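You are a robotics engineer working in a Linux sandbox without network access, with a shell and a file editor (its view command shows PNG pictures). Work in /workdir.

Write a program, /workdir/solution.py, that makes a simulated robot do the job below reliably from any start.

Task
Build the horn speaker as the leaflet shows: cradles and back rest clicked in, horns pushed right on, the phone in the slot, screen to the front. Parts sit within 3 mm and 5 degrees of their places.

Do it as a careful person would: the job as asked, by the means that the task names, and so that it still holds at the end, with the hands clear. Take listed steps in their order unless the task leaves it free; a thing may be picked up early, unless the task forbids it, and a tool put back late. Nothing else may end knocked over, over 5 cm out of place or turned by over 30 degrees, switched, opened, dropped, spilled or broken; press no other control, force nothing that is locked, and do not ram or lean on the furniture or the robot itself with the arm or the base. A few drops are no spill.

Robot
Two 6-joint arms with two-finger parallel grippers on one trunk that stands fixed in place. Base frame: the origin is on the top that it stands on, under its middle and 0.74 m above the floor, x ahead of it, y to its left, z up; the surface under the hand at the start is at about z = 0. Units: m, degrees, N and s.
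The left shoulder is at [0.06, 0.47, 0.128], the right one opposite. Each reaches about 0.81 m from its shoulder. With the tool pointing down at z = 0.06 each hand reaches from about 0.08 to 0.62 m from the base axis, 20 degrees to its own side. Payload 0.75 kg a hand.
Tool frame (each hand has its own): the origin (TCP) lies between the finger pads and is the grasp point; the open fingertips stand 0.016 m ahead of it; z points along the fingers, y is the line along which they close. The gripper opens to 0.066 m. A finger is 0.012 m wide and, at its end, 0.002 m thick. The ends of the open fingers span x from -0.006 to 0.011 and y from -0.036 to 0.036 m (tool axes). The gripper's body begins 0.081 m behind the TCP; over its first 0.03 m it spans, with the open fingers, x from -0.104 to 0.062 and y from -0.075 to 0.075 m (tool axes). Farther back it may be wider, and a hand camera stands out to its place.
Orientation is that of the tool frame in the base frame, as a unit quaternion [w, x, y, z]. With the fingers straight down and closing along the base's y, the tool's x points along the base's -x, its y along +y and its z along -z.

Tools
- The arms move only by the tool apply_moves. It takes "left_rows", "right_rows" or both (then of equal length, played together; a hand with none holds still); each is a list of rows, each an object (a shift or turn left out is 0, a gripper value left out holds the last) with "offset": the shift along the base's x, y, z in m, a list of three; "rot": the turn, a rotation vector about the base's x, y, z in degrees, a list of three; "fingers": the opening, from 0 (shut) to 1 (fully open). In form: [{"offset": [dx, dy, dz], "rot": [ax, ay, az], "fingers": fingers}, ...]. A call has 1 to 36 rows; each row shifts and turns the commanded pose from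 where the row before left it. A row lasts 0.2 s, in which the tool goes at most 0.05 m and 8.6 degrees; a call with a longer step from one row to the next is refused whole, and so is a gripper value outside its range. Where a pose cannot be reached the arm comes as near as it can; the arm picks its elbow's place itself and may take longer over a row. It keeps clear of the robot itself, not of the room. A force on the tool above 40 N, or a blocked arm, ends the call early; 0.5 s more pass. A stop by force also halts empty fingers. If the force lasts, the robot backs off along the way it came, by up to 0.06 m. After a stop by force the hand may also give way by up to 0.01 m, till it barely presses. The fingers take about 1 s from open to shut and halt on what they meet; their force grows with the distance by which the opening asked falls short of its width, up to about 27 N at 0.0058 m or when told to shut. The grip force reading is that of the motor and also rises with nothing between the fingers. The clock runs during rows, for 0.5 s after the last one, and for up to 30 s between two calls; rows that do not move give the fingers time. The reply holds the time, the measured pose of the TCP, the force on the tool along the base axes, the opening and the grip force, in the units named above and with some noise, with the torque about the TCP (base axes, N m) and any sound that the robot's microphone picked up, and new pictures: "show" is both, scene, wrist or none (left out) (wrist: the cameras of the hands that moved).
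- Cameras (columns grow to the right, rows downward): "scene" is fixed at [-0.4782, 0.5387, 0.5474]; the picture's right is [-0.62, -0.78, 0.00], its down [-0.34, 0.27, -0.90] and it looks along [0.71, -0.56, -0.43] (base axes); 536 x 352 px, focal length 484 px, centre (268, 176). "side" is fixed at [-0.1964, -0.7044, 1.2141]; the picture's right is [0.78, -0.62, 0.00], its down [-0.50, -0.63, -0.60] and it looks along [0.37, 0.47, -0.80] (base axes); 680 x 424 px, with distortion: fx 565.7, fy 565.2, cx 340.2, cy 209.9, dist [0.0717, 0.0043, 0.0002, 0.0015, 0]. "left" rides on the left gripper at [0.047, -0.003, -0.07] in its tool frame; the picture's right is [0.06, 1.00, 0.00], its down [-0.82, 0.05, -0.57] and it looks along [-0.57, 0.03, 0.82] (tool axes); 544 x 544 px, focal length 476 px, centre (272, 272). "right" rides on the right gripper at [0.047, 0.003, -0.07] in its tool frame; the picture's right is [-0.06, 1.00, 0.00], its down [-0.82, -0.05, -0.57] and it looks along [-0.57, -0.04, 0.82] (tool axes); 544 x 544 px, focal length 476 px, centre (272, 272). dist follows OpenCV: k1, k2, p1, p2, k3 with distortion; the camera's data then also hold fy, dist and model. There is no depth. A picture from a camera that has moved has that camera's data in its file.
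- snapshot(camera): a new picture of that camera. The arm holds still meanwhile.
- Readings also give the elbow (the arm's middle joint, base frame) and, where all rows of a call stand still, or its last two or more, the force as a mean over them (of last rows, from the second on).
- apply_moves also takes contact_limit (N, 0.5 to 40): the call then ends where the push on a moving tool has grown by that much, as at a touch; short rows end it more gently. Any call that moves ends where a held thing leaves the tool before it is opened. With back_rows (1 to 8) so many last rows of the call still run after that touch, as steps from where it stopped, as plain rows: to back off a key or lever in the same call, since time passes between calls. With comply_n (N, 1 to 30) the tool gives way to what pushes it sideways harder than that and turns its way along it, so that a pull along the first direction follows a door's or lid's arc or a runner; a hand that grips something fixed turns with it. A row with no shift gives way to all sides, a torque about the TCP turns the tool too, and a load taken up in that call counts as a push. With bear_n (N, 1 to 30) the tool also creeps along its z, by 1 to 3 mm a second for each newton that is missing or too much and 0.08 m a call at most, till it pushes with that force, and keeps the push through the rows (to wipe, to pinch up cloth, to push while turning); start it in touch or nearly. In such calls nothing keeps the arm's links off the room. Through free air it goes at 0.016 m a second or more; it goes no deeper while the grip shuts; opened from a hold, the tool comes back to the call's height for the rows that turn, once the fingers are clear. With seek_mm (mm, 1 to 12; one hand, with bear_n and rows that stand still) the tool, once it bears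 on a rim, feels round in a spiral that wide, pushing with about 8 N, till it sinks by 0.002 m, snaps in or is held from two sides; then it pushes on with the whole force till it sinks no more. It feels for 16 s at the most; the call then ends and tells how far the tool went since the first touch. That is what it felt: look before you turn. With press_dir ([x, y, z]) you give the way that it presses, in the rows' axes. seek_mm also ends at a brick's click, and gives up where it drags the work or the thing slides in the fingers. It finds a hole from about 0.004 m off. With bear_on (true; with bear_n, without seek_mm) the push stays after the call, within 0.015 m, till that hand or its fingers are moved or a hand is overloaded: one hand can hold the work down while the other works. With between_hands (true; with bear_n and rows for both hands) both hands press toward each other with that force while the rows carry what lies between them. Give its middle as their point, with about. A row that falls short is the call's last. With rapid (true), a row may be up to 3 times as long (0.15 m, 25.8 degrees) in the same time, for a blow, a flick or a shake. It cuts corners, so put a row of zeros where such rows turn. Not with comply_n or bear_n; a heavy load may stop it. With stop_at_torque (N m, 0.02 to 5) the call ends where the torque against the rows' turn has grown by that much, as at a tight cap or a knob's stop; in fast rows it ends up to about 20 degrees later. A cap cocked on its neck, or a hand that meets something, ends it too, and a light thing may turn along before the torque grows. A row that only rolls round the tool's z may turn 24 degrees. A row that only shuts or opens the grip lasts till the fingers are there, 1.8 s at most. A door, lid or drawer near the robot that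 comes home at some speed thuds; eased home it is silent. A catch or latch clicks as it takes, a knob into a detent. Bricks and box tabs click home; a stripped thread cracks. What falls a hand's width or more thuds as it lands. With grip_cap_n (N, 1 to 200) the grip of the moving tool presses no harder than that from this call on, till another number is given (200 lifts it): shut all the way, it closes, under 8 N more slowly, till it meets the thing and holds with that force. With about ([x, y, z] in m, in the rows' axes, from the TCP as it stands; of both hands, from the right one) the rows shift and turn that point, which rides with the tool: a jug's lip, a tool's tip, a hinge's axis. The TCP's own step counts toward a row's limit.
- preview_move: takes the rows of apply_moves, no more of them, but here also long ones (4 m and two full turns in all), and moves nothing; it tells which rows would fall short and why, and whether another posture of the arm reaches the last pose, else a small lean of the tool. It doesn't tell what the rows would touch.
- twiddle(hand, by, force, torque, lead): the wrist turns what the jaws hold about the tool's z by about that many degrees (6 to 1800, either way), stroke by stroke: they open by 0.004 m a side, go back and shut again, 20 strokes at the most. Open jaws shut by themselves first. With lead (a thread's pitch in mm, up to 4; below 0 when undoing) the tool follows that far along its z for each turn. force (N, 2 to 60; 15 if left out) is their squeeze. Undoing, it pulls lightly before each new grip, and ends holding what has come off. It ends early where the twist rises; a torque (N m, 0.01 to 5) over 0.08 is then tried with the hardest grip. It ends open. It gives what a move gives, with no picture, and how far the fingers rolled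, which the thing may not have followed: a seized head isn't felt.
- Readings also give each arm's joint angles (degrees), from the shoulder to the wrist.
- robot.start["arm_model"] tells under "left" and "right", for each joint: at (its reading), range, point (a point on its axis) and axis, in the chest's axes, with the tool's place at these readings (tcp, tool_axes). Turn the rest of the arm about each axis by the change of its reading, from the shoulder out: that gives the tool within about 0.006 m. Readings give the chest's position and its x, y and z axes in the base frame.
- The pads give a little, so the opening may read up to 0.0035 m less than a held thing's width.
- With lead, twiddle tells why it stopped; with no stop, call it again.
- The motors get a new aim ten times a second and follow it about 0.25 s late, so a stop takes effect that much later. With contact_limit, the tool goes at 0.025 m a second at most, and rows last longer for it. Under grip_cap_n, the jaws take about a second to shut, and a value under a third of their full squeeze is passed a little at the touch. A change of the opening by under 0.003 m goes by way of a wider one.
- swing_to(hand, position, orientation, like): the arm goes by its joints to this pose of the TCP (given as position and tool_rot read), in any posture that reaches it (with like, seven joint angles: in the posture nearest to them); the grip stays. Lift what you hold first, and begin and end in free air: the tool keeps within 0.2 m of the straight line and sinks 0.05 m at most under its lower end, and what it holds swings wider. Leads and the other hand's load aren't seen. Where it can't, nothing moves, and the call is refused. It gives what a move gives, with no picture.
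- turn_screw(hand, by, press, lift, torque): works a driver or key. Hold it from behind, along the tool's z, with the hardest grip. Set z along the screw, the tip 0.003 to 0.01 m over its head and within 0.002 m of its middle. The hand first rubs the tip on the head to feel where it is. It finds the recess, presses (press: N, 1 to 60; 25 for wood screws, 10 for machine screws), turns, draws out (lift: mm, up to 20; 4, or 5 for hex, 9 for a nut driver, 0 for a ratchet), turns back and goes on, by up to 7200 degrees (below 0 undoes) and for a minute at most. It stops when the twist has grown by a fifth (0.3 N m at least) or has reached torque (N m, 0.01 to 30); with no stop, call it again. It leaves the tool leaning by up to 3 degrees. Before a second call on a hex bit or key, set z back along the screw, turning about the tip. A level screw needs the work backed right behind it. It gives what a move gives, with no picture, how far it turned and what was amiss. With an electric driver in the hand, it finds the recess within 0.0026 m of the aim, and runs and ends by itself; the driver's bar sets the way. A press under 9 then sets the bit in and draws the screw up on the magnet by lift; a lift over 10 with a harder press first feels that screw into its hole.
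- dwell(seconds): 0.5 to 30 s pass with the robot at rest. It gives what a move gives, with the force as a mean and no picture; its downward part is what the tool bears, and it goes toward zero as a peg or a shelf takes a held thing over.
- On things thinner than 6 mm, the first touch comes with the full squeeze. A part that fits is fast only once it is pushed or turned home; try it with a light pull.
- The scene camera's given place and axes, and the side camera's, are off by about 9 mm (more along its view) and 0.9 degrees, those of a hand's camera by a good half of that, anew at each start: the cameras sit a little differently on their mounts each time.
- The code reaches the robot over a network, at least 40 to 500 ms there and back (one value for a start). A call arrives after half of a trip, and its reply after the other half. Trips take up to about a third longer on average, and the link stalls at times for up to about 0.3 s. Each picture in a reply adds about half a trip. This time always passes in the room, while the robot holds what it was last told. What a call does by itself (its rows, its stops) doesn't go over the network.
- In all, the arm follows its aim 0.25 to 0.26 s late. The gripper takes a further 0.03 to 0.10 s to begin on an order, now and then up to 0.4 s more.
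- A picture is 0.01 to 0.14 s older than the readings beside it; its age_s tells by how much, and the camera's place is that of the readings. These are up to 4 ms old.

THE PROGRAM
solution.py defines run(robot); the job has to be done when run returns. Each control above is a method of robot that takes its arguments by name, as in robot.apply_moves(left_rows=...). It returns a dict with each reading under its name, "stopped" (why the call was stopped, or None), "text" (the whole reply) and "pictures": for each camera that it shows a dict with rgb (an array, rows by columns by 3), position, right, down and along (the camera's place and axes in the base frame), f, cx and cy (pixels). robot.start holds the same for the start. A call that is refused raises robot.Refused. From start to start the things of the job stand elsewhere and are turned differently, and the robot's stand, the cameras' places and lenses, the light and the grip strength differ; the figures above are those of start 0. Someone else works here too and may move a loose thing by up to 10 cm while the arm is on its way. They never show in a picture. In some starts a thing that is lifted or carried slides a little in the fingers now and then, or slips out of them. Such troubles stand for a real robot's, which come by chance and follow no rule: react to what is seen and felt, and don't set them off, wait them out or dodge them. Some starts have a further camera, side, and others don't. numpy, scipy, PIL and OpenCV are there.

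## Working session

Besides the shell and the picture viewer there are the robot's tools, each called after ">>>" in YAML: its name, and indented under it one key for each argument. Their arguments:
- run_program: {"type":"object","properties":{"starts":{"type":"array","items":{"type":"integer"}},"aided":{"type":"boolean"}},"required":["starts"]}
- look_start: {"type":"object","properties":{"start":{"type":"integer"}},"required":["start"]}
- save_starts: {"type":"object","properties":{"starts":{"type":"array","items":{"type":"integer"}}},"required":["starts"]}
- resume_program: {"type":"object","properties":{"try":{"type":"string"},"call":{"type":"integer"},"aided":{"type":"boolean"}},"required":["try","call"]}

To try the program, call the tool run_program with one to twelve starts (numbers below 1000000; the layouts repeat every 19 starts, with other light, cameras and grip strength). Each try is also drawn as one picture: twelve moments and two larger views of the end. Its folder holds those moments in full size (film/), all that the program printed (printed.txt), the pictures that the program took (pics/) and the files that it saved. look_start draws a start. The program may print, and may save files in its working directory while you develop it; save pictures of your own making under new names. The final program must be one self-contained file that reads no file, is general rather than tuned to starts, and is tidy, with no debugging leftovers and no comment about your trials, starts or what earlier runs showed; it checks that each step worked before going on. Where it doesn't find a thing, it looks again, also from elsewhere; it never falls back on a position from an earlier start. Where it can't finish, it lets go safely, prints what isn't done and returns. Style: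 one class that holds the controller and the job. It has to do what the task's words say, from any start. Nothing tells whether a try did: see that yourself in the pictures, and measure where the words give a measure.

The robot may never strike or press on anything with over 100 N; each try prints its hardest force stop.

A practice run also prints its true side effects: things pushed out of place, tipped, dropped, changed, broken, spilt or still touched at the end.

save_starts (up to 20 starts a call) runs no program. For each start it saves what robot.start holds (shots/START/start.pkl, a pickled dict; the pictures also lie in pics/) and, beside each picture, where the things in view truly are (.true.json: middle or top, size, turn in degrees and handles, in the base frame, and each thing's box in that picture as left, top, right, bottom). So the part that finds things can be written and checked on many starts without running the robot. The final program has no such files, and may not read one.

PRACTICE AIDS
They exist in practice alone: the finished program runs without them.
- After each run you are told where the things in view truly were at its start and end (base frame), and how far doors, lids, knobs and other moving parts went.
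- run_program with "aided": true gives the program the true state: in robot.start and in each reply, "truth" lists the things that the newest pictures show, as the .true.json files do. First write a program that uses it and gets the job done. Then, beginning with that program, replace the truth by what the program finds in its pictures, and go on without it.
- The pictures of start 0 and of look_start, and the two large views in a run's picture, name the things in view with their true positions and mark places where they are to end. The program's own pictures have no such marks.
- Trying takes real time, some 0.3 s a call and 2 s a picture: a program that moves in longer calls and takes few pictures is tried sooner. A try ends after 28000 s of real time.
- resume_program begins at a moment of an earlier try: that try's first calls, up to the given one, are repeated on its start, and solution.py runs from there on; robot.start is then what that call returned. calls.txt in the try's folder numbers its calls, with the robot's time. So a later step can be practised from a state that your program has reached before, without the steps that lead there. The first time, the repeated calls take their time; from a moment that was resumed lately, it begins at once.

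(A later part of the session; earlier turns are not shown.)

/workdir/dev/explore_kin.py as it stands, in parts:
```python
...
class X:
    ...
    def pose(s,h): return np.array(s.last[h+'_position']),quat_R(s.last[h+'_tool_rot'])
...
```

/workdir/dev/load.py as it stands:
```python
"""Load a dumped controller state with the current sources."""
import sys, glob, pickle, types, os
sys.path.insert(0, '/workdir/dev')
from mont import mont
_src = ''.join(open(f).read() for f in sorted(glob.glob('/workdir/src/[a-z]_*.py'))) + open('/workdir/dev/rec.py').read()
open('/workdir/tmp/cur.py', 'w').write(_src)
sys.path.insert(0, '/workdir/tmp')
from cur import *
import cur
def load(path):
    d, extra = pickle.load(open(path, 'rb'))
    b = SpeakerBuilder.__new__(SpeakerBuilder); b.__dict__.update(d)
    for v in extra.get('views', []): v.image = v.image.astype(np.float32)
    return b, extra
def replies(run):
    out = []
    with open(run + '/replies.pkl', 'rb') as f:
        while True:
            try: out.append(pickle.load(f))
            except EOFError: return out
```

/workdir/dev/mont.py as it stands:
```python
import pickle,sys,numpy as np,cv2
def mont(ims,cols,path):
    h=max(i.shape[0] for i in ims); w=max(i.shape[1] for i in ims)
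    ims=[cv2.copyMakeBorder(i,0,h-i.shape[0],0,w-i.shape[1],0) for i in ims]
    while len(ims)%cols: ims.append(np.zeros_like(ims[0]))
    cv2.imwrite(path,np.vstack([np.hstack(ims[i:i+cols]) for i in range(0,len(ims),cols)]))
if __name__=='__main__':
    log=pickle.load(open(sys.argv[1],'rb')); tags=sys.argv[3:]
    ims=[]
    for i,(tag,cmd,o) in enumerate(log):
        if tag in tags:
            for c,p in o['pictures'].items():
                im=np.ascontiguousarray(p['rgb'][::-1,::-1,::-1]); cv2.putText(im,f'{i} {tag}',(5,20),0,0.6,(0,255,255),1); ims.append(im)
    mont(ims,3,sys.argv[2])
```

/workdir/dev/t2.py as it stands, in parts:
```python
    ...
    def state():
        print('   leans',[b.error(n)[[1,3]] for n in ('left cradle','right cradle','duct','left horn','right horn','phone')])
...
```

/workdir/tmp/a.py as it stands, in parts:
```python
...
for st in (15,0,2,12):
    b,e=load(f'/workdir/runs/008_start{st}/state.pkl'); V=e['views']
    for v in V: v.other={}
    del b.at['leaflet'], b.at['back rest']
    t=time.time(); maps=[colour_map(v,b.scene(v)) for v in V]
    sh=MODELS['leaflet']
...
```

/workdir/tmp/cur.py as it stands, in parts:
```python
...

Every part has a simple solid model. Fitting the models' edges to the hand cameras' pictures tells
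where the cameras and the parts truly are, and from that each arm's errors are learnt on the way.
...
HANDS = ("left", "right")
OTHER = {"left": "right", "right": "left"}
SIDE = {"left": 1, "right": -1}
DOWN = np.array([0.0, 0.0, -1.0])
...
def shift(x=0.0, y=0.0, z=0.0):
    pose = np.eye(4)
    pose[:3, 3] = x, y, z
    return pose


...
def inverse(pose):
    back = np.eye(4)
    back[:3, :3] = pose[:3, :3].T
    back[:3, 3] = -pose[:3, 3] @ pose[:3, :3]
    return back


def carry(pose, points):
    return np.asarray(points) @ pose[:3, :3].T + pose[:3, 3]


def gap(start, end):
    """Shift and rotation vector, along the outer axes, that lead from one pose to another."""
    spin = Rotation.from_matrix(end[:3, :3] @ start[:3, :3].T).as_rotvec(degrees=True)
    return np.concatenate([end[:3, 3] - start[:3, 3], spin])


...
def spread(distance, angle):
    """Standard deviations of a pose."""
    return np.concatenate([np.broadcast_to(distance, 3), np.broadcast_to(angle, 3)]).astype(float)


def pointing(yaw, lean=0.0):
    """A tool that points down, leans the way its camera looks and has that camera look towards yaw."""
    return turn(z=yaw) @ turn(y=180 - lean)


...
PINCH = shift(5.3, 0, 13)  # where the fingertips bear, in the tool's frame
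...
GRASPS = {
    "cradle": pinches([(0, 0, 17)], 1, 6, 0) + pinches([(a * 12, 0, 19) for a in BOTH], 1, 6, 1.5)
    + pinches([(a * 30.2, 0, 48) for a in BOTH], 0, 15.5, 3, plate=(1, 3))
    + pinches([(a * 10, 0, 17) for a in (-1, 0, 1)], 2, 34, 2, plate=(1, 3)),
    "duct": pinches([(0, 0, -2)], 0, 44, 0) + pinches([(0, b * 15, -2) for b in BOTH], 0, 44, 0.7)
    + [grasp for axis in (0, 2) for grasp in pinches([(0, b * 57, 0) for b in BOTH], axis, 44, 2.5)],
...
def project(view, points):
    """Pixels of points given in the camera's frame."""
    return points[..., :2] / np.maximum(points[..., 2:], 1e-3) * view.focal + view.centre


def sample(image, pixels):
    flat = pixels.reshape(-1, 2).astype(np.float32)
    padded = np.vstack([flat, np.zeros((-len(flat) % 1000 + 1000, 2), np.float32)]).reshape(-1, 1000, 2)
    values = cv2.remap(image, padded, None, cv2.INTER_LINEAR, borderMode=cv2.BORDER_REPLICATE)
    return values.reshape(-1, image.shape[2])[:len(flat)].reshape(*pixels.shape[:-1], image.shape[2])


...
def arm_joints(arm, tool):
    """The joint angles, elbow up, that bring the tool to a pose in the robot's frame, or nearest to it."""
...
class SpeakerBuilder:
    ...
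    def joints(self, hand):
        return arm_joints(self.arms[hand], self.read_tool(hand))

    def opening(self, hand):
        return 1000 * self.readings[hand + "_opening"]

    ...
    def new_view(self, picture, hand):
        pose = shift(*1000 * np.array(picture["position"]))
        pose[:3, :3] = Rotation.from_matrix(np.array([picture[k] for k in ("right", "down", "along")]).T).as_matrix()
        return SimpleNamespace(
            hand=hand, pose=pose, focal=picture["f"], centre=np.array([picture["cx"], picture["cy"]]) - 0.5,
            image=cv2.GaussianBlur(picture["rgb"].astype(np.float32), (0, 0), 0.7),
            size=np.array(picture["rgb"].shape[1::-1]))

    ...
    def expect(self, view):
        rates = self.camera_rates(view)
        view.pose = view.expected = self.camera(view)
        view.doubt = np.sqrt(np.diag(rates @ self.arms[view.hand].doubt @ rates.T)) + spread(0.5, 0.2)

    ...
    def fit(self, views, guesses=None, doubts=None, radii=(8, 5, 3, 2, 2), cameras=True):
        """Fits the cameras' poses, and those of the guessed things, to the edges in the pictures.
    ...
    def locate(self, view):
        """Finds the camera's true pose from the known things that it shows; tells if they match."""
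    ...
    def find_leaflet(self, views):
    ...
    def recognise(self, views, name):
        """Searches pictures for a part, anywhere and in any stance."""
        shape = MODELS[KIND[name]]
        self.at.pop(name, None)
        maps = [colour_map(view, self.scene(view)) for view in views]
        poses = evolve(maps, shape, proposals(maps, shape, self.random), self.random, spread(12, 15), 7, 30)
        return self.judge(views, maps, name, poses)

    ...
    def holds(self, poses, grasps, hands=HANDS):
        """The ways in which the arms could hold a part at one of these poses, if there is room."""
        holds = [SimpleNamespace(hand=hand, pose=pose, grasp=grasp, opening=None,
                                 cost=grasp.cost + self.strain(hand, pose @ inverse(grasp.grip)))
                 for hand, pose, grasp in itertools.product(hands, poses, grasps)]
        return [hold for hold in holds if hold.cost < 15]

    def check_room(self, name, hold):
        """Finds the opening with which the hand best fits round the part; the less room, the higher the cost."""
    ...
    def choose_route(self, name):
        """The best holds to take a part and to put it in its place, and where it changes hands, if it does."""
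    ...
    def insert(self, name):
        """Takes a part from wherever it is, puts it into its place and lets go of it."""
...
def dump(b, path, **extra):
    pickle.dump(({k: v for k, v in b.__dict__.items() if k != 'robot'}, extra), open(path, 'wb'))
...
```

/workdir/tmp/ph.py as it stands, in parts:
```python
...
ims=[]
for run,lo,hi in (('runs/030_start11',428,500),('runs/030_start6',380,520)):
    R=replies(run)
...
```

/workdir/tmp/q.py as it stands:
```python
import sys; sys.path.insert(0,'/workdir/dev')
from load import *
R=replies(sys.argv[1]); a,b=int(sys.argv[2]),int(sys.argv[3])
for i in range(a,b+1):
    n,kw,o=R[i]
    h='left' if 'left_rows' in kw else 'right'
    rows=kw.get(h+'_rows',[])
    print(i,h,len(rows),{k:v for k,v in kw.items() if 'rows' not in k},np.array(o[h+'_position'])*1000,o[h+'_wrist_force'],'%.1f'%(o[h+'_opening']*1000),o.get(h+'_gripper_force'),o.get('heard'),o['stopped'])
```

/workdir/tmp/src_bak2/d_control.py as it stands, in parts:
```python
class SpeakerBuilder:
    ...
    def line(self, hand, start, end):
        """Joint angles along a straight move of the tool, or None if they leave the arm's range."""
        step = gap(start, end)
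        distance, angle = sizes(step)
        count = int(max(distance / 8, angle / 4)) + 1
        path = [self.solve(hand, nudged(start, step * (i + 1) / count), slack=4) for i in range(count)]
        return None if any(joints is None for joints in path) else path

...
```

View /workdir/tmp/v.png

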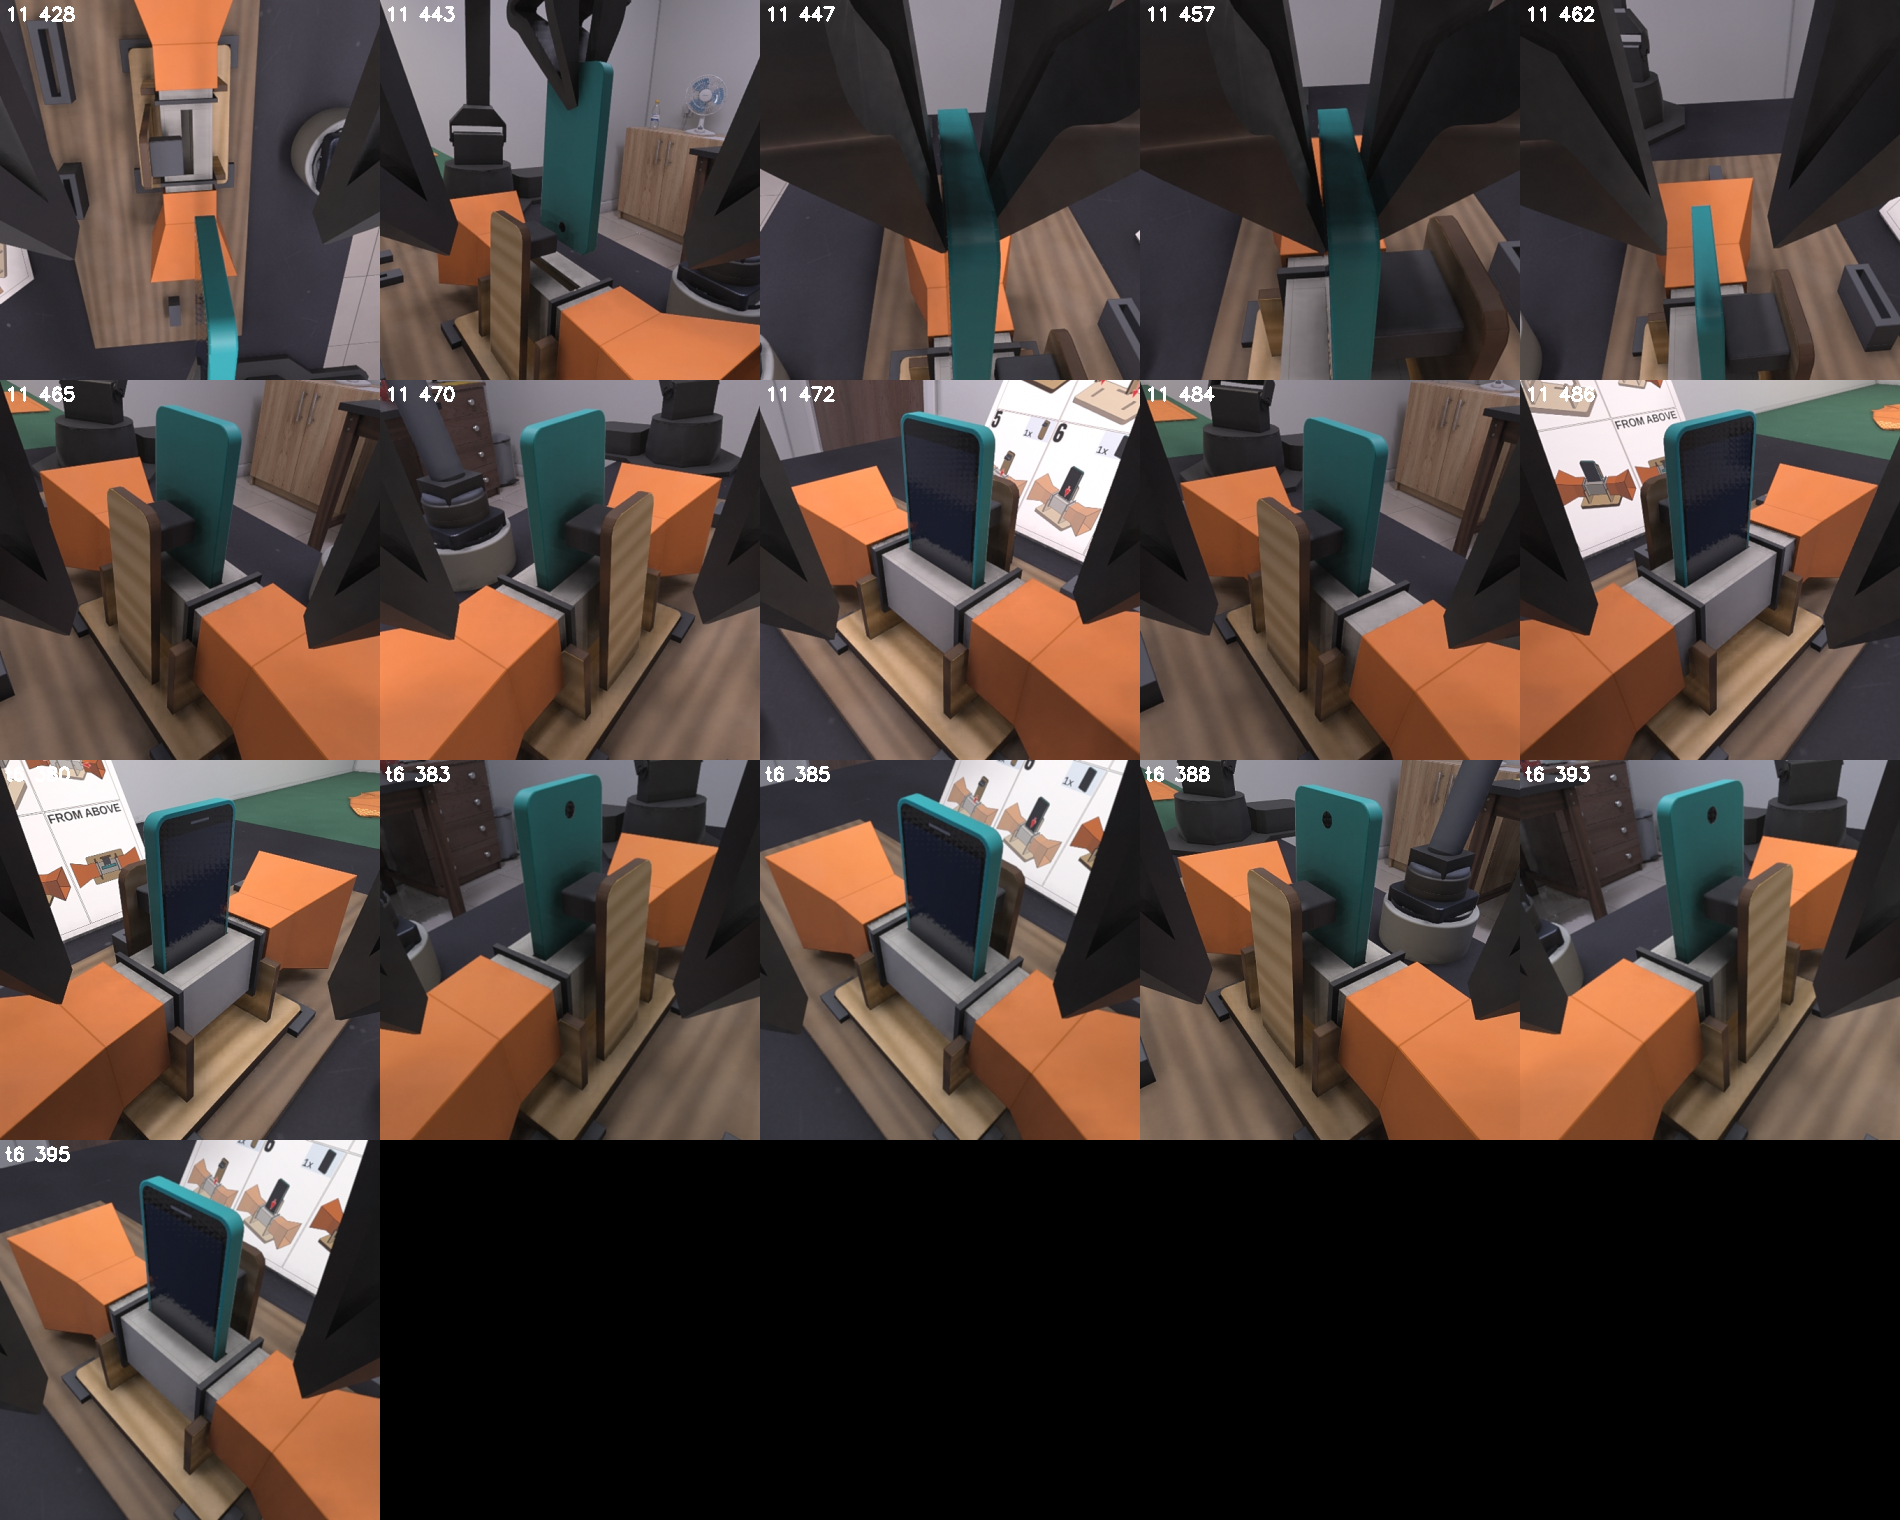

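```bash
cd /workdir && ls runs/030_start6/*.pkl | tr '\n' ' '; cat > tmp/ph2.py <<'E'
import sys; sys.path.insert(0,'/workdir/dev')
from load import *
run='runs/030_start6'; R=replies(run); b,e=load(sorted(glob.glob(run+'/ck_*end.pkl'))[0])
def view_of(i):
    b.readings=R[i][2]; h=list(b.readings['pictures'])[0]
    v=b.new_view(b.readings['pictures'][h],h); v.joints={e:b.joints(e) for e in HANDS}; v.openings={e:b.opening(e) for e in HANDS}; b.expect(v); b.locate(v); return v
ims=[]
for i in (383,388,393,385,395):
    v=view_of(i); f=b.fit([v],{'phone':b.at['phone']},{'phone':spread(2,2)},cameras=False)['phone']
    x=4 if (inverse(f.pose)@v.pose)[0,3]>0 else -4
    Y,Z=np.meshgrid(np.arange(-32,32,.2),np.arange(128,64,-.2))
    P=np.dstack([0*Y+x,Y,Z]); px=project(v,carry(inverse(v.pose)@f.pose,P))
    im=np.clip(sample(v.image,px)[...,::-1]*2,0,255).astype(np.uint8).copy()
    for z in range(70,128,10): cv2.line(im,(0,(128-z)*5),(12,(128-z)*5),(0,255,255)); cv2.putText(im,str(z),(14,(128-z)*5+4),0,.35,(0,255,255))
    for y in range(-30,31,10): cv2.line(im,((y+32)*5,305),((y+32)*5,320),(0,255,255))
    ims.append(im); print(i,x,f.share)
mont(ims,5,'tmp/v.png')
E
python3 tmp/ph2.py
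```

```text
runs/030_start6/ck_01_left_cradle.pkl runs/030_start6/ck_02_right_cradle.pkl runs/030_start6/ck_03_duct.pkl runs/030_start6/ck_04_duct.pkl runs/030_start6/ck_05_left_horn.pkl runs/030_start6/ck_06_right_horn.pkl runs/030_start6/ck_07_right_horn.pkl runs/030_start6/ck_08_fast.pkl runs/030_start6/ck_09_back_rest.pkl runs/030_start6/ck_10_phone.pkl runs/030_start6/ck_11_fast.pkl runs/030_start6/ck_12_end.pkl runs/030_start6/replies.pkl 383 4 0.8862275449101796
388 4 0.874251497005988
393 4 0.9341317365269461
385 -4 0.8048780487804879
395 -4 0.794425087108014
```

View /workdir/tmp/v.png

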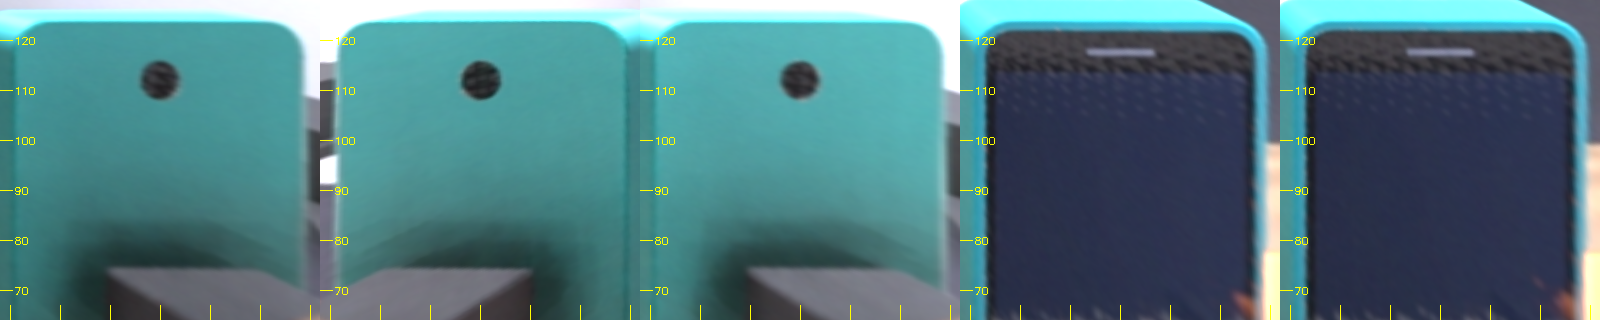

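```bash
cd /workdir
for s in 13 1; do echo == $s; cut -c1-200 runs/030_start$s/printed.txt | grep -v "^   \(slide\|touch\|push\|before\|on\|above\|upright\|glance\|feel\|press\|cpu\|   \)" | sed -n '/found back rest/p;/_back_rest/,$p' | head -48; done; ls runs/030_start13/*.jpg runs/030_start1/*rest*.jpg | tr '\n' ' '
```

```text
== 13
   found back rest [ 96.21 -38.24  19.33] [ 0.93 -0.28  0.24] 0.90 2.51 1607
checkpoint 08_back_rest call 280
Trying again: the back rest can't be brought to its place as it lies.
checkpoint 09_back_rest call 281
   hunt back rest [214.63  49.6   34.  ] [0.82 0.54 0.19] 0.17 1.11 187
   hunt back rest [211.04  26.63  28.79] [ 0.93  0.36 -0.04] 0.16 2.51 310
   hunt back rest [211.29  26.68  26.74] [ 0.98  0.15 -0.14] 0.13 2.54 295
   hunt back rest [217.42  29.22  23.41] [ 0.97 -0.23  0.01] 0.11 1.80 196
   hunt back rest [219.32   9.81  19.69] [0.94 0.31 0.12] 0.10 1.92 183
   hunt back rest [212.85  -5.56  35.64] [-0.98 -0.08  0.17] 0.13 1.80 285
   hunt back rest [217.01  12.86  29.86] [0.99 0.13 0.02] 0.13 1.93 188
Trying again: the back rest is nowhere to be seen.
checkpoint 10_back_rest call 340
   hunt back rest [216.6   11.81  21.6 ] [ 0.98 -0.18 -0.02] 0.20 0.95 194
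   hunt back rest [219.1    8.06  39.65] [-1.    0.09  0.04] 0.17 1.88 474
   hunt back rest [222.73  10.49  19.7 ] [0.98 0.17 0.06] 0.17 2.56 359
   hunt back rest [223.5   16.56  28.74] [-0.94  0.3   0.15] 0.14 1.69 280
   hunt back rest [233.09  13.27  26.56] [-1.    0.01  0.09] 0.17 1.64 350
   hunt back rest [238.58   9.21  23.35] [-0.96 -0.23  0.17] 0.12 1.58 276
   hunt back rest [240.7    3.56  26.31] [-0.98 -0.13  0.17] 0.19 1.34 365
Trying again: the back rest is nowhere to be seen.
checkpoint 11_back_rest call 399
   hunt back rest [ 95.74 -37.58  19.2 ] [ 0.93 -0.28  0.24] 0.84 1.39 788
Trying again: the back rest can't be brought to its place as it lies.
checkpoint 12_back_rest call 407
   hunt back rest [ 95.78 -37.58  19.17] [ 0.93 -0.28  0.24] 0.83 1.33 779
Trying again: the back rest can't be brought to its place as it lies.
checkpoint 13_back_rest call 415
   hunt back rest [ 95.78 -37.58  19.18] [ 0.93 -0.28  0.24] 0.84 1.34 795
Trying again: the back rest can't be brought to its place as it lies.
checkpoint 14_back_rest call 423
   hunt back rest [ 95.75 -37.57  19.17] [ 0.93 -0.28  0.24] 0.84 1.36 788
Trying again: the back rest can't be brought to its place as it lies.
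checkpoint 15_back_rest call 431
   hunt back rest [ 95.79 -37.6   19.14] [ 0.93 -0.28  0.24] 0.78 1.33 738
Trying again: the back rest can't be brought to its place as it lies.
checkpoint 16_back_rest call 439
   hunt back rest [ 95.77 -37.59  19.16] [ 0.93 -0.28  0.24] 0.82 1.38 776
Trying again: the back rest can't be brought to its place as it lies.
checkpoint 17_back_rest call 447
   hunt back rest [ 95.78 -37.59  19.18] [ 0.93 -0.28  0.24] 0.84 1.36 788
Giving up: the back rest can't be brought to its place as it lies.
checkpoint 18_end call 455
Not done: the back rest isn't mounted; the phone isn't mounted.
== 1
   found back rest [102.3   34.47  24.78] [0.84 0.49 0.25] 0.74 2.28 1266
checkpoint 07_back_rest call 269
Trying again: the back rest can't be brought to its place as it lies.
checkpoint 08_back_rest call 270
   hunt back rest [103.99  31.39  22.95] [0.89 0.38 0.26] 0.74 1.32 914
   back rest left right cost 4.4 1.6 [ 3.53  0.   40.  ] [-0.94  0.   -0.34] 58.0 [ 0.  0. 95.] [ 0.17  0.   -0.98] 64.0
   pick 0.90 113 [-0.06 -0.13 -0.26  0.13  0.11 -0.03]
Trying again: the fingers missed the back rest.
checkpoint 09_back_rest call 291
   back rest left right cost 4.5 1.6 [ 3.53  0.   40.  ] [-0.94  0.   -0.34] 64.0 [ 0.  0. 95.] [ 0.17  0.   -0.98] 64.0
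   pick 0.54 68 [-5.18 -7.34 -2.83 -1.41  4.08 -5.2 ]
Trying again: the back rest isn't where it was.
checkpoint 10_back_rest call 294
   hunt back rest [103.96  29.03  20.35] [0.93 0.25 0.27] 0.76 1.54 823
   back rest left right cost 3.0 1.6 [-0.  0. 40.] [-0.94  0.   -0.34] 64.0 [ 0.  0. 95.] [ 0.17  0.   -0.98] 64.0
   pick 0.86 107 [ 0.07 -0.09 -0.32  0.16  0.04 -0.07]
Trying again: the left arm finds no free way.
checkpoint 11_back_rest call 311
   back rest left right cost 0.0 1.6 [ 0.33  0.   39.1 ] [-0.94  0.   -0.34] 0 [ 0.  0. 95.] [ 0.17  0.   -0.98] 64.0
Trying again: the left arm finds no free way.
checkpoint 12_back_rest call 311
   back rest left right cost 0.0 1.6 [ 0.33  0.   39.1 ] [-0.94  0.   -0.34] 0 [ 0.  0. 95.] [ 0.17  0.   -0.98] 64.0
Trying again: the left arm finds no free way.
checkpoint 13_back_rest call 311
   back rest left right cost 0.0 1.6 [ 0.33  0.   39.1 ] [-0.94  0.   -0.34] 0 [ 0.  0. 95.] [ 0.17  0.   -0.98] 64.0
Trying again: the left arm finds no free way.
checkpoint 14_back_rest call 311
   back rest left right cost 0.0 1.6 [ 0.33  0.   39.1 ] [-0.94  0.   -0.34] 0 [ 0.  0. 95.] [ 0.17  0.   -0.98] 64.0
Trying again: the left arm finds no free way.
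checkpoint 15_back_rest call 311
   back rest left right cost 0.0 1.6 [ 0.33  0.   39.1 ] [-0.94  0.   -0.34] 0 [ 0.  0. 95.] [ 0.17  0.   -0.98] 64.0
Trying again: the left arm finds no free way.
checkpoint 16_back_rest call 311
   back rest left right cost 0.0 1.6 [ 0.33  0.   39.1 ] [-0.94  0.   -0.34] 0 [ 0.  0. 95.] [ 0.17  0.   -0.98] 64.0
Giving up: the left arm finds no free way.
checkpoint 17_end call 311
Trying again: the left arm finds no free way.
checkpoint 18_end call 311
Trying again: the left arm finds no free way.
checkpoint 19_end call 311
Giving up: the left arm finds no free way.
Not done: the back rest isn't mounted; the phone isn't mounted.
runs/030_start1/m08_back_rest_280_0.jpg runs/030_start1/m09_back_rest_293_0.jpg runs/030_start1/m10_back_rest_304_0.jpg runs/030_start13/m01_left_cradle_28_0.jpg runs/030_start13/m01_left_cradle_43_0.jpg runs/030_start13/m01_left_cradle_43_1.jpg runs/030_start13/m01_left_cradle_43_2.jpg runs/030_start13/m02_right_cradle_61_0.jpg runs/030_start13/m02_right_cradle_75_0.jpg runs/030_start13/m02_right_cradle_75_1.jpg runs/030_start13/m02_right_cradle_75_2.jpg runs/030_start13/m03_duct_108_0.jpg runs/030_start13/m03_duct_108_1.jpg runs/030_start13/m03_duct_108_2.jpg runs/030_start13/m03_duct_95_0.jpg runs/030_start13/m04_left_horn_128_0.jpg runs/030_start13/m04_left_horn_139_0.jpg runs/030_start13/m04_left_horn_139_1.jpg runs/030_start13/m05_left_horn_154_0.jpg runs/030_start13/m05_left_horn_154_1.jpg runs/030_start13/m05_left_horn_160_0.jpg runs/030_start13/m05_left_horn_160_1.jpg runs/030_start13/m06_right_horn_179_0.jpg runs/030_start13/m06_right_horn_190_0.jpg runs/030_start13/m06_right_horn_190_1.jpg runs/030_start13/m07_fast_223_0.jpg runs/030_start13/m07_fast_231_0.jpg 
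```

```bash
cd /workdir && cat > tmp/rs.py <<'E'
import sys; sys.path.insert(0,'/workdir/dev')
from load import *
ims=[]
for s in (1,2,12,13,15,16,18):
    run=f'runs/008_start{s}' if s!=1 else 'runs/007_start1'
    b,e=load(run+'/state.pkl'); V=e['views']
    best=max(V,key=lambda v: -np.linalg.norm(project(v,carry(inverse(v.pose),(110,20,20)))-272)-np.linalg.norm(v.pose[:3,3]-(110,20,20))*.5)
    im=np.ascontiguousarray(np.clip(best.image[::-1,::-1,::-1]*1.3,0,255).astype(np.uint8)); im=cv2.resize(im,(480,480)); cv2.putText(im,str(s),(5,25),0,.8,(255,255,255),2); ims.append(im)
ims.append(cv2.resize(cv2.imread('runs/030_start1/m08_back_rest_280_0.jpg'),(480,480)))
mont(ims,4,'tmp/v.png')
E
python3 tmp/rs.py; python3 tmp/q.py runs/030_start1 279 292 | cut -c1-230
```

```text
279 left 9 {} [283.4  45.1  94.4] [-0.9, 4.1, -1.0] 66.0 0.1 None None
280 left 1 {'show': 'wrist'} [283.6  44.9  93.9] [-0.1, 3.7, 0.0] 66.0 0.1 None None
281 left 3 {} [284.1  44.4  94.4] [-0.8, 2.2, -0.4] 57.9 0.0 None None
282 left 4 {} [293.3  49.7  74.4] [0.1, -0.2, 1.9] 57.9 0.1 None None
283 left 1 {} [292.8  49.7  74.3] [-1.5, 3.8, -0.2] 57.9 0.0 None None
284 left 6 {'contact_limit': 10} [303.1  53.4  53.2] [-0.4, 1.0, 1.4] 57.9 0.0 None stopped in row 6 (left hand): the force on the tool changed by as much as was asked; the commanded pose now lies on the row's line, as far along a
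285 left 3 {'contact_limit': 10} [303.6  53.4  52.5] [-0.3, 0.1, 0.8] 57.9 0.2 None stopped in row 3 (left hand): the force on the tool changed by as much as was asked; the commanded pose now lies on the row's line, as far along a
286 left 2 {'contact_limit': 10} [304.7  54.9  50.7] [0.0, -0.6, 1.8] 57.9 0.0 None None
287 left 1 {} [304.4  55.9  50.2] [-3.3, 4.7, 10.0] 57.9 0.1 None None
288 left 1 {} [304.2  56.2  50.2] [-4.5, 8.1, 12.7] 57.9 0.1 None None
289 left 3 {} [304.1  56.7  50.5] [-4.5, 7.3, 11.9] 0.1 17.5 None None
290 left 3 {} [304.4  56.   50.4] [-2.2, 3.6, 12.4] 57.7 0.1 None None
291 left 9 {} [285.5  46.8  89.7] [-0.1, 0.1, -1.4] 57.7 0.1 None None
292 left 1 {} [284.7  44.3  93.2] [-0.3, 0.1, -1.3] 66.0 0.0 None None
```

View /workdir/tmp/v.png

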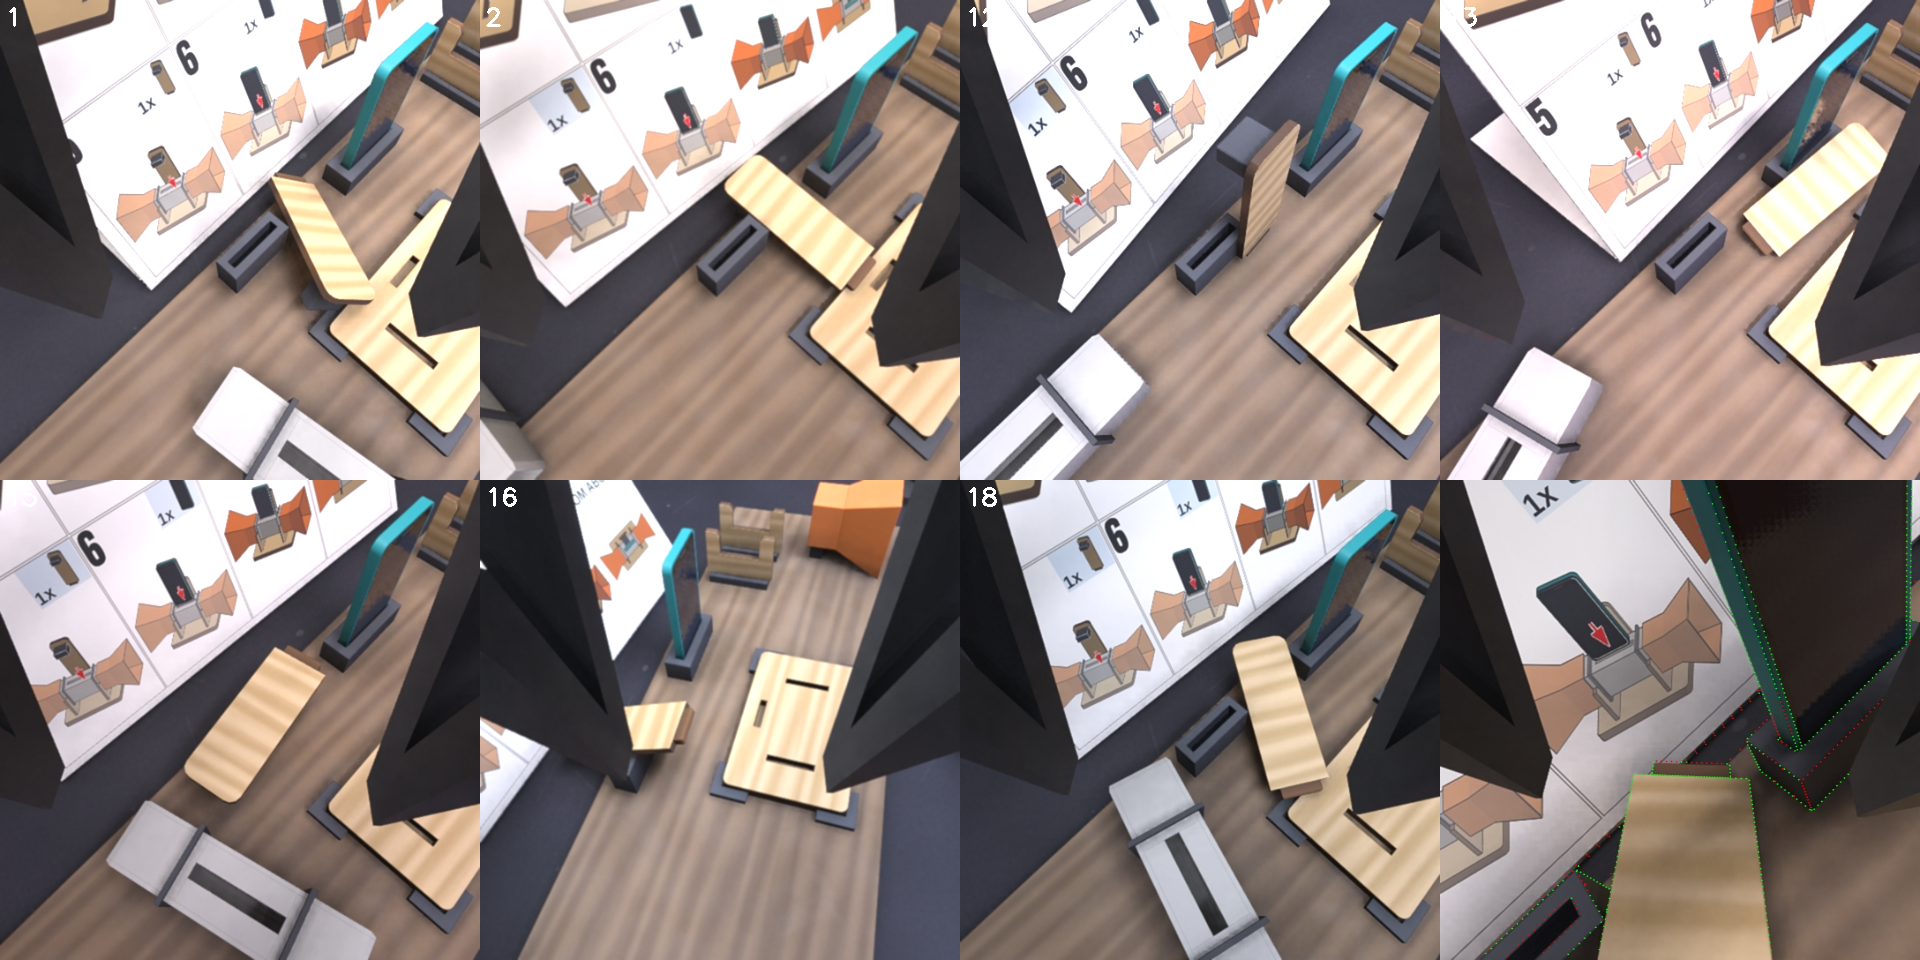

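```bash
cd /workdir && cat > tmp/rs2.py <<'E'
import sys; sys.path.insert(0,'/workdir/dev')
from load import *
out={}
for s in (1,2,12,13,15,16,18):
    run=f'runs/008_start{s}' if s!=1 else 'runs/007_start1'
    b0,e=load(run+'/state.pkl'); V=e['views']
    b,_=load('runs/030_start13/ck_01_left_cradle.pkl')
    b.footing=b0.footing; b.at['stand']=b0.footing
    for h in HANDS: b.arms[h].mount=b0.arms[h].mount; b.arms[h].errors=b0.arms[h].errors
    del b.at['duct']; b.at.pop('back rest')
    b.find_leaflet(V); d=b.recognise(V,'duct'); b.at['duct']=d.pose
    f=b.recognise(V,'back rest')
    print(s,carry(f.pose,(0,0,63)),f.pose[:3,0],f.pose[:3,2],f.share,f.sure,'leaflet',gap(np.eye(4),b.at['leaflet']))
    out[s]=dict(rest=f.pose,leaflet=b.at['leaflet'],footing=b0.footing,duct=d.pose)
pickle.dump(out,open('tmp/rests.pkl','wb'))
E
time python3 tmp/rs2.py
```

```text
Traceback (most recent call last):
  File "/workdir/tmp/rs2.py", line 11, in <module>
    b.find_leaflet(V); d=b.recognise(V,'duct'); b.at['duct']=d.pose
    ~~~~~~~~~~~~~~^^^
  File "/workdir/tmp/cur.py", line 1215, in find_leaflet
    maps = [colour_map(view, self.scene(view)) for view in views]
                             ~~~~~~~~~~^^^^^^
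  File "/workdir/tmp/cur.py", line 954, in scene
    scene = self.arm_solids(other, view.joints[other], view.openings[other], laden=False)
                                   ~~~~~~~~~~~^^^^^^^
IndexError: only integers, slices (`:`), ellipsis (`...`), numpy.newaxis (`None`) and integer or boolean arrays are valid indices

real	0m1.017s
user	0m1.464s
sys	0m0.120s
```

```bash
cd /workdir && python3 - <<'E'
import re
s=open('tmp/rs2.py').read()
s=s.replace("    del b.at['duct']","""    for v in V:
        v.joints={v.hand:v.joints,OTHER[v.hand]:arm_joints(b.arms[OTHER[v.hand]], shift(230, SIDE[OTHER[v.hand]] * 360, 250) @ pointing(0))}; v.openings={v.hand:getattr(v,'opening',66),OTHER[v.hand]:66}
    del b.at['duct']""")
open('tmp/rs2.py','w').write(s)
E
time python3 tmp/rs2.py
```

```text
1 [101.38  27.39  35.74] [-0.07 -0.54  0.84] [-0.84  0.48  0.25] 0.7551130247578041 True leaflet [268.18 -66.71   0.    -0.     0.     0.63]
2 [107.04  15.78  32.54] [-0.14 -0.01  0.99] [0.99 0.04 0.14] 0.8611955420466059 True leaflet [285.98   7.07   0.    -0.     0.    -2.89]
12 [115.73  32.25  71.35] [-1.   -0.07  0.03] [0.03 0.   1.  ] 0.8914956011730205 True leaflet [306.68 -24.21   0.     0.     0.     8.84]
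13 [ 92.85 -34.75  31.42] [-0.25  0.27  0.93] [-0.14 -0.96  0.24] 0.8777985074626866 True leaflet [303.17 -64.89   0.     0.    -0.   -10.23]
15 [124.14  64.05  45.93] [-0.01 -0.    1.  ] [-0.15  0.99 -0.  ] 0.833011583011583 True leaflet [301.06  28.56   0.    -0.     0.    -3.02]
16 [136.4   62.24  46.39] [0.38 0.   0.93] [ 0.92  0.05 -0.38] 0.8157223072996427 True leaflet [302.07 -14.98   0.     0.     0.    -6.48]
18 [102.    22.86  32.43] [-0.13  0.06  0.99] [ 0.83 -0.54  0.14] 0.8100999473961074 True leaflet [283.92 -51.31   0.    -0.     0.    -2.66]
real	2m37.699s
user	3m58.467s
sys	0m0.270s
```

```bash
cd /workdir && cat > tmp/rs3.py <<'E'
import sys; sys.path.insert(0,'/workdir/dev')
from load import *
import time
D=pickle.load(open('tmp/rests.pkl','rb'))
for s,d in D.items():
    for ck in sys.argv[1:]:
        b,_=load(f'runs/030_start13/ck_{ck}.pkl')
        b.footing=b.at['stand']=d['footing']; b.at['leaflet']=d['leaflet']; b.at['back rest']=d['rest']
        if 'duct' not in b.placed: b.at['duct']=d['duct']
        t=time.time(); H=b.holds([d['rest']],GRASPS['rest'])
        for h in H: h.c0=h.cost; b.check_room('back rest',h)
        H=sorted([h for h in H if np.isfinite(h.cost)],key=lambda h:h.cost)
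        print(s,ck,len(H),'%.0fs'%(time.time()-t))
        for h in H[:3]: print('    ',h.hand,'%.1f %.1f'%(h.c0,h.cost),carry(inverse(h.grasp.grip), PINCH[:3, 3]).round(1), inverse(h.grasp.grip)[:3, 2].round(1),h.opening,h.grasp.deeper)
        r=b.choose_route('back rest')
        if r: h=r[0]; print('  route',h.hand,'%.1f %.1f'%(h.cost,r[1].cost),carry(inverse(h.grasp.grip), PINCH[:3, 3]).round(1), inverse(h.grasp.grip)[:3, 2].round(1),h.opening,h.grasp.deeper)
        else: print('  route None')
E
time python3 tmp/rs3.py 01_left_cradle 08_back_rest
```

```text
1 01_left_cradle 161 6s
     right 2.1 2.1 [ 0.  0. 80.] [-0.9  0.  -0.3] 64.0 0.0
     right 2.4 2.4 [ 0.  0. 80.] [-0.9  0.  -0.5] 64.0 0.0
     left 2.4 2.4 [ 0.  0. 80.] [-0.9  0.  -0.5] 64.0 0.0
  route left 6.7 1.7 [-0.  0. 65.] [-0.5  0.  -0.9] 52.0 0.0
1 08_back_rest 1 7s
     left 8.7 8.7 [  0.   0. 121.] [ 0.  -1.  -0.2] 20.0 0.0
  route None
2 01_left_cradle 101 6s
     left 1.3 1.3 [ 0.  0. 40.] [-1.  0.  0.] 64.0 0.0
     left 1.4 1.4 [ 0.  0. 40.] [-1.   0.  -0.2] 58.0 0.0
     left 1.5 1.5 [-0.  0. 40.] [-1.  0. -0.] 64.0 0.0
  route left 1.3 0.4 [ 0.  0. 40.] [-1.  0.  0.] 64.0 0.0
2 08_back_rest 39 5s
     left 1.3 1.3 [ 0.  0. 40.] [-1.  0.  0.] 64.0 0.0
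     left 1.4 1.4 [ 0.  0. 40.] [-1.   0.  -0.2] 58.0 0.0
     left 1.5 1.5 [-0.  0. 40.] [-1.  0. -0.] 64.0 0.0
  route left 1.3 1.6 [ 0.  0. 40.] [-1.  0.  0.] 64.0 0.0
12 01_left_cradle 256 5s
     left 0.3 0.3 [ 0.  0. 65.] [ 0.  0. -1.] 64.0 0.0
     left 0.5 0.5 [-0.  0. 65.] [-0.2  0.  -1. ] 64.0 0.0
     left 0.5 0.5 [ 0.  0. 65.] [ 0.2  0.  -1. ] 64.0 0.0
  route left 0.6 0.4 [ 0.  0. 65.] [ 0.  0. -1.] 64.0 0.0
12 08_back_rest 179 5s
     left 0.3 0.3 [ 0.  0. 65.] [ 0.  0. -1.] 64.0 0.0
     left 0.5 0.5 [-0.  0. 65.] [-0.2  0.  -1. ] 64.0 0.0
     left 0.5 0.5 [ 0.  0. 65.] [ 0.2  0.  -1. ] 64.0 0.0
  route left 1.6 1.4 [ 0.  0. 95.] [ 0.  0. -1.] 64.0 0.0
13 01_left_cradle 32 4s
     left 2.7 2.7 [ 2.  0. 40.] [-1.  0.  0.] 58.0 1.5
     left 1.7 2.8 [ 0.  0. 40.] [-1.  0.  0.] 58.0 0.0
     left 3.2 4.1 [-0.  0. 40.] [-1.  0. -0.] 58.0 0.0
  route left 2.7 0.4 [ 2.  0. 40.] [-1.  0.  0.] 58.0 1.5
13 08_back_rest 0 4s
  route None
15 01_left_cradle 160 5s
     left 0.1 0.1 [ 0.  0. 65.] [-1.  0. -0.] 64.0 0.0
     left 0.3 0.3 [ 0.  0. 65.] [-1.   0.  -0.2] 64.0 0.0
     left 0.6 0.6 [-0.  0. 80.] [-1.  0. -0.] 64.0 0.0
  route left 4.8 3.2 [ 0.  0. 65.] [-0.6  0.  -0.8] 64.0 0.0
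15 08_back_rest 153 5s
     left 0.1 0.1 [ 0.  0. 65.] [-1.  0. -0.] 64.0 0.0
     left 0.3 0.3 [ 0.  0. 65.] [-1.   0.  -0.2] 64.0 0.0
     left 0.6 0.6 [-0.  0. 80.] [-1.  0. -0.] 64.0 0.0
  route left 7.7 2.8 [-0.  0. 95.] [-0.5  0.  -0.9] 64.0 0.0
16 01_left_cradle 125 7s
     left 0.8 0.8 [ 0.  0. 80.] [-0.9  0.   0.3] 58.0 0.0
     left 1.0 1.0 [ 0.  0. 80.] [-1.   0.   0.2] 64.0 0.0
     left 1.1 1.1 [ 0.  0. 40.] [-0.9  0.   0.3] 64.0 0.0
  route left 1.1 0.4 [ 0.  0. 40.] [-0.9  0.   0.3] 64.0 0.0
16 08_back_rest 106 6s
     left 0.8 0.8 [ 0.  0. 80.] [-0.9  0.   0.3] 58.0 0.0
     left 1.0 1.0 [ 0.  0. 80.] [-1.   0.   0.2] 64.0 0.0
     left 1.1 1.1 [ 0.  0. 40.] [-0.9  0.   0.3] 64.0 0.0
  route left 1.1 1.6 [ 0.  0. 40.] [-0.9  0.   0.3] 64.0 0.0
18 01_left_cradle 53 7s
     left 1.1 1.1 [ 0.  0. 40.] [-1.  0.  0.] 58.0 0.0
     left 1.6 1.6 [ 0.  0. 40.] [-1.   0.   0.2] 64.0 0.0
     left 1.7 1.7 [-0.  0. 40.] [-1.  0. -0.] 58.0 0.0
  route left 1.1 0.5 [ 0.  0. 40.] [-1.  0.  0.] 58.0 0.0
18 08_back_rest 24 6s
     left 1.1 1.5 [ 0.  0. 40.] [-1.  0.  0.] 58.0 0.0
     left 2.0 2.3 [ 2.8  0.  40. ] [-1.   0.  -0.2] 58.0 1.5
     left 1.0 2.3 [ 0.  0. 40.] [-1.   0.  -0.2] 52.0 0.0
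  route left 1.5 1.7 [ 0.  0. 40.] [-1.  0.  0.] 58.0 0.0
real	2m7.697s
user	1m56.969s
sys	0m0.164s
```

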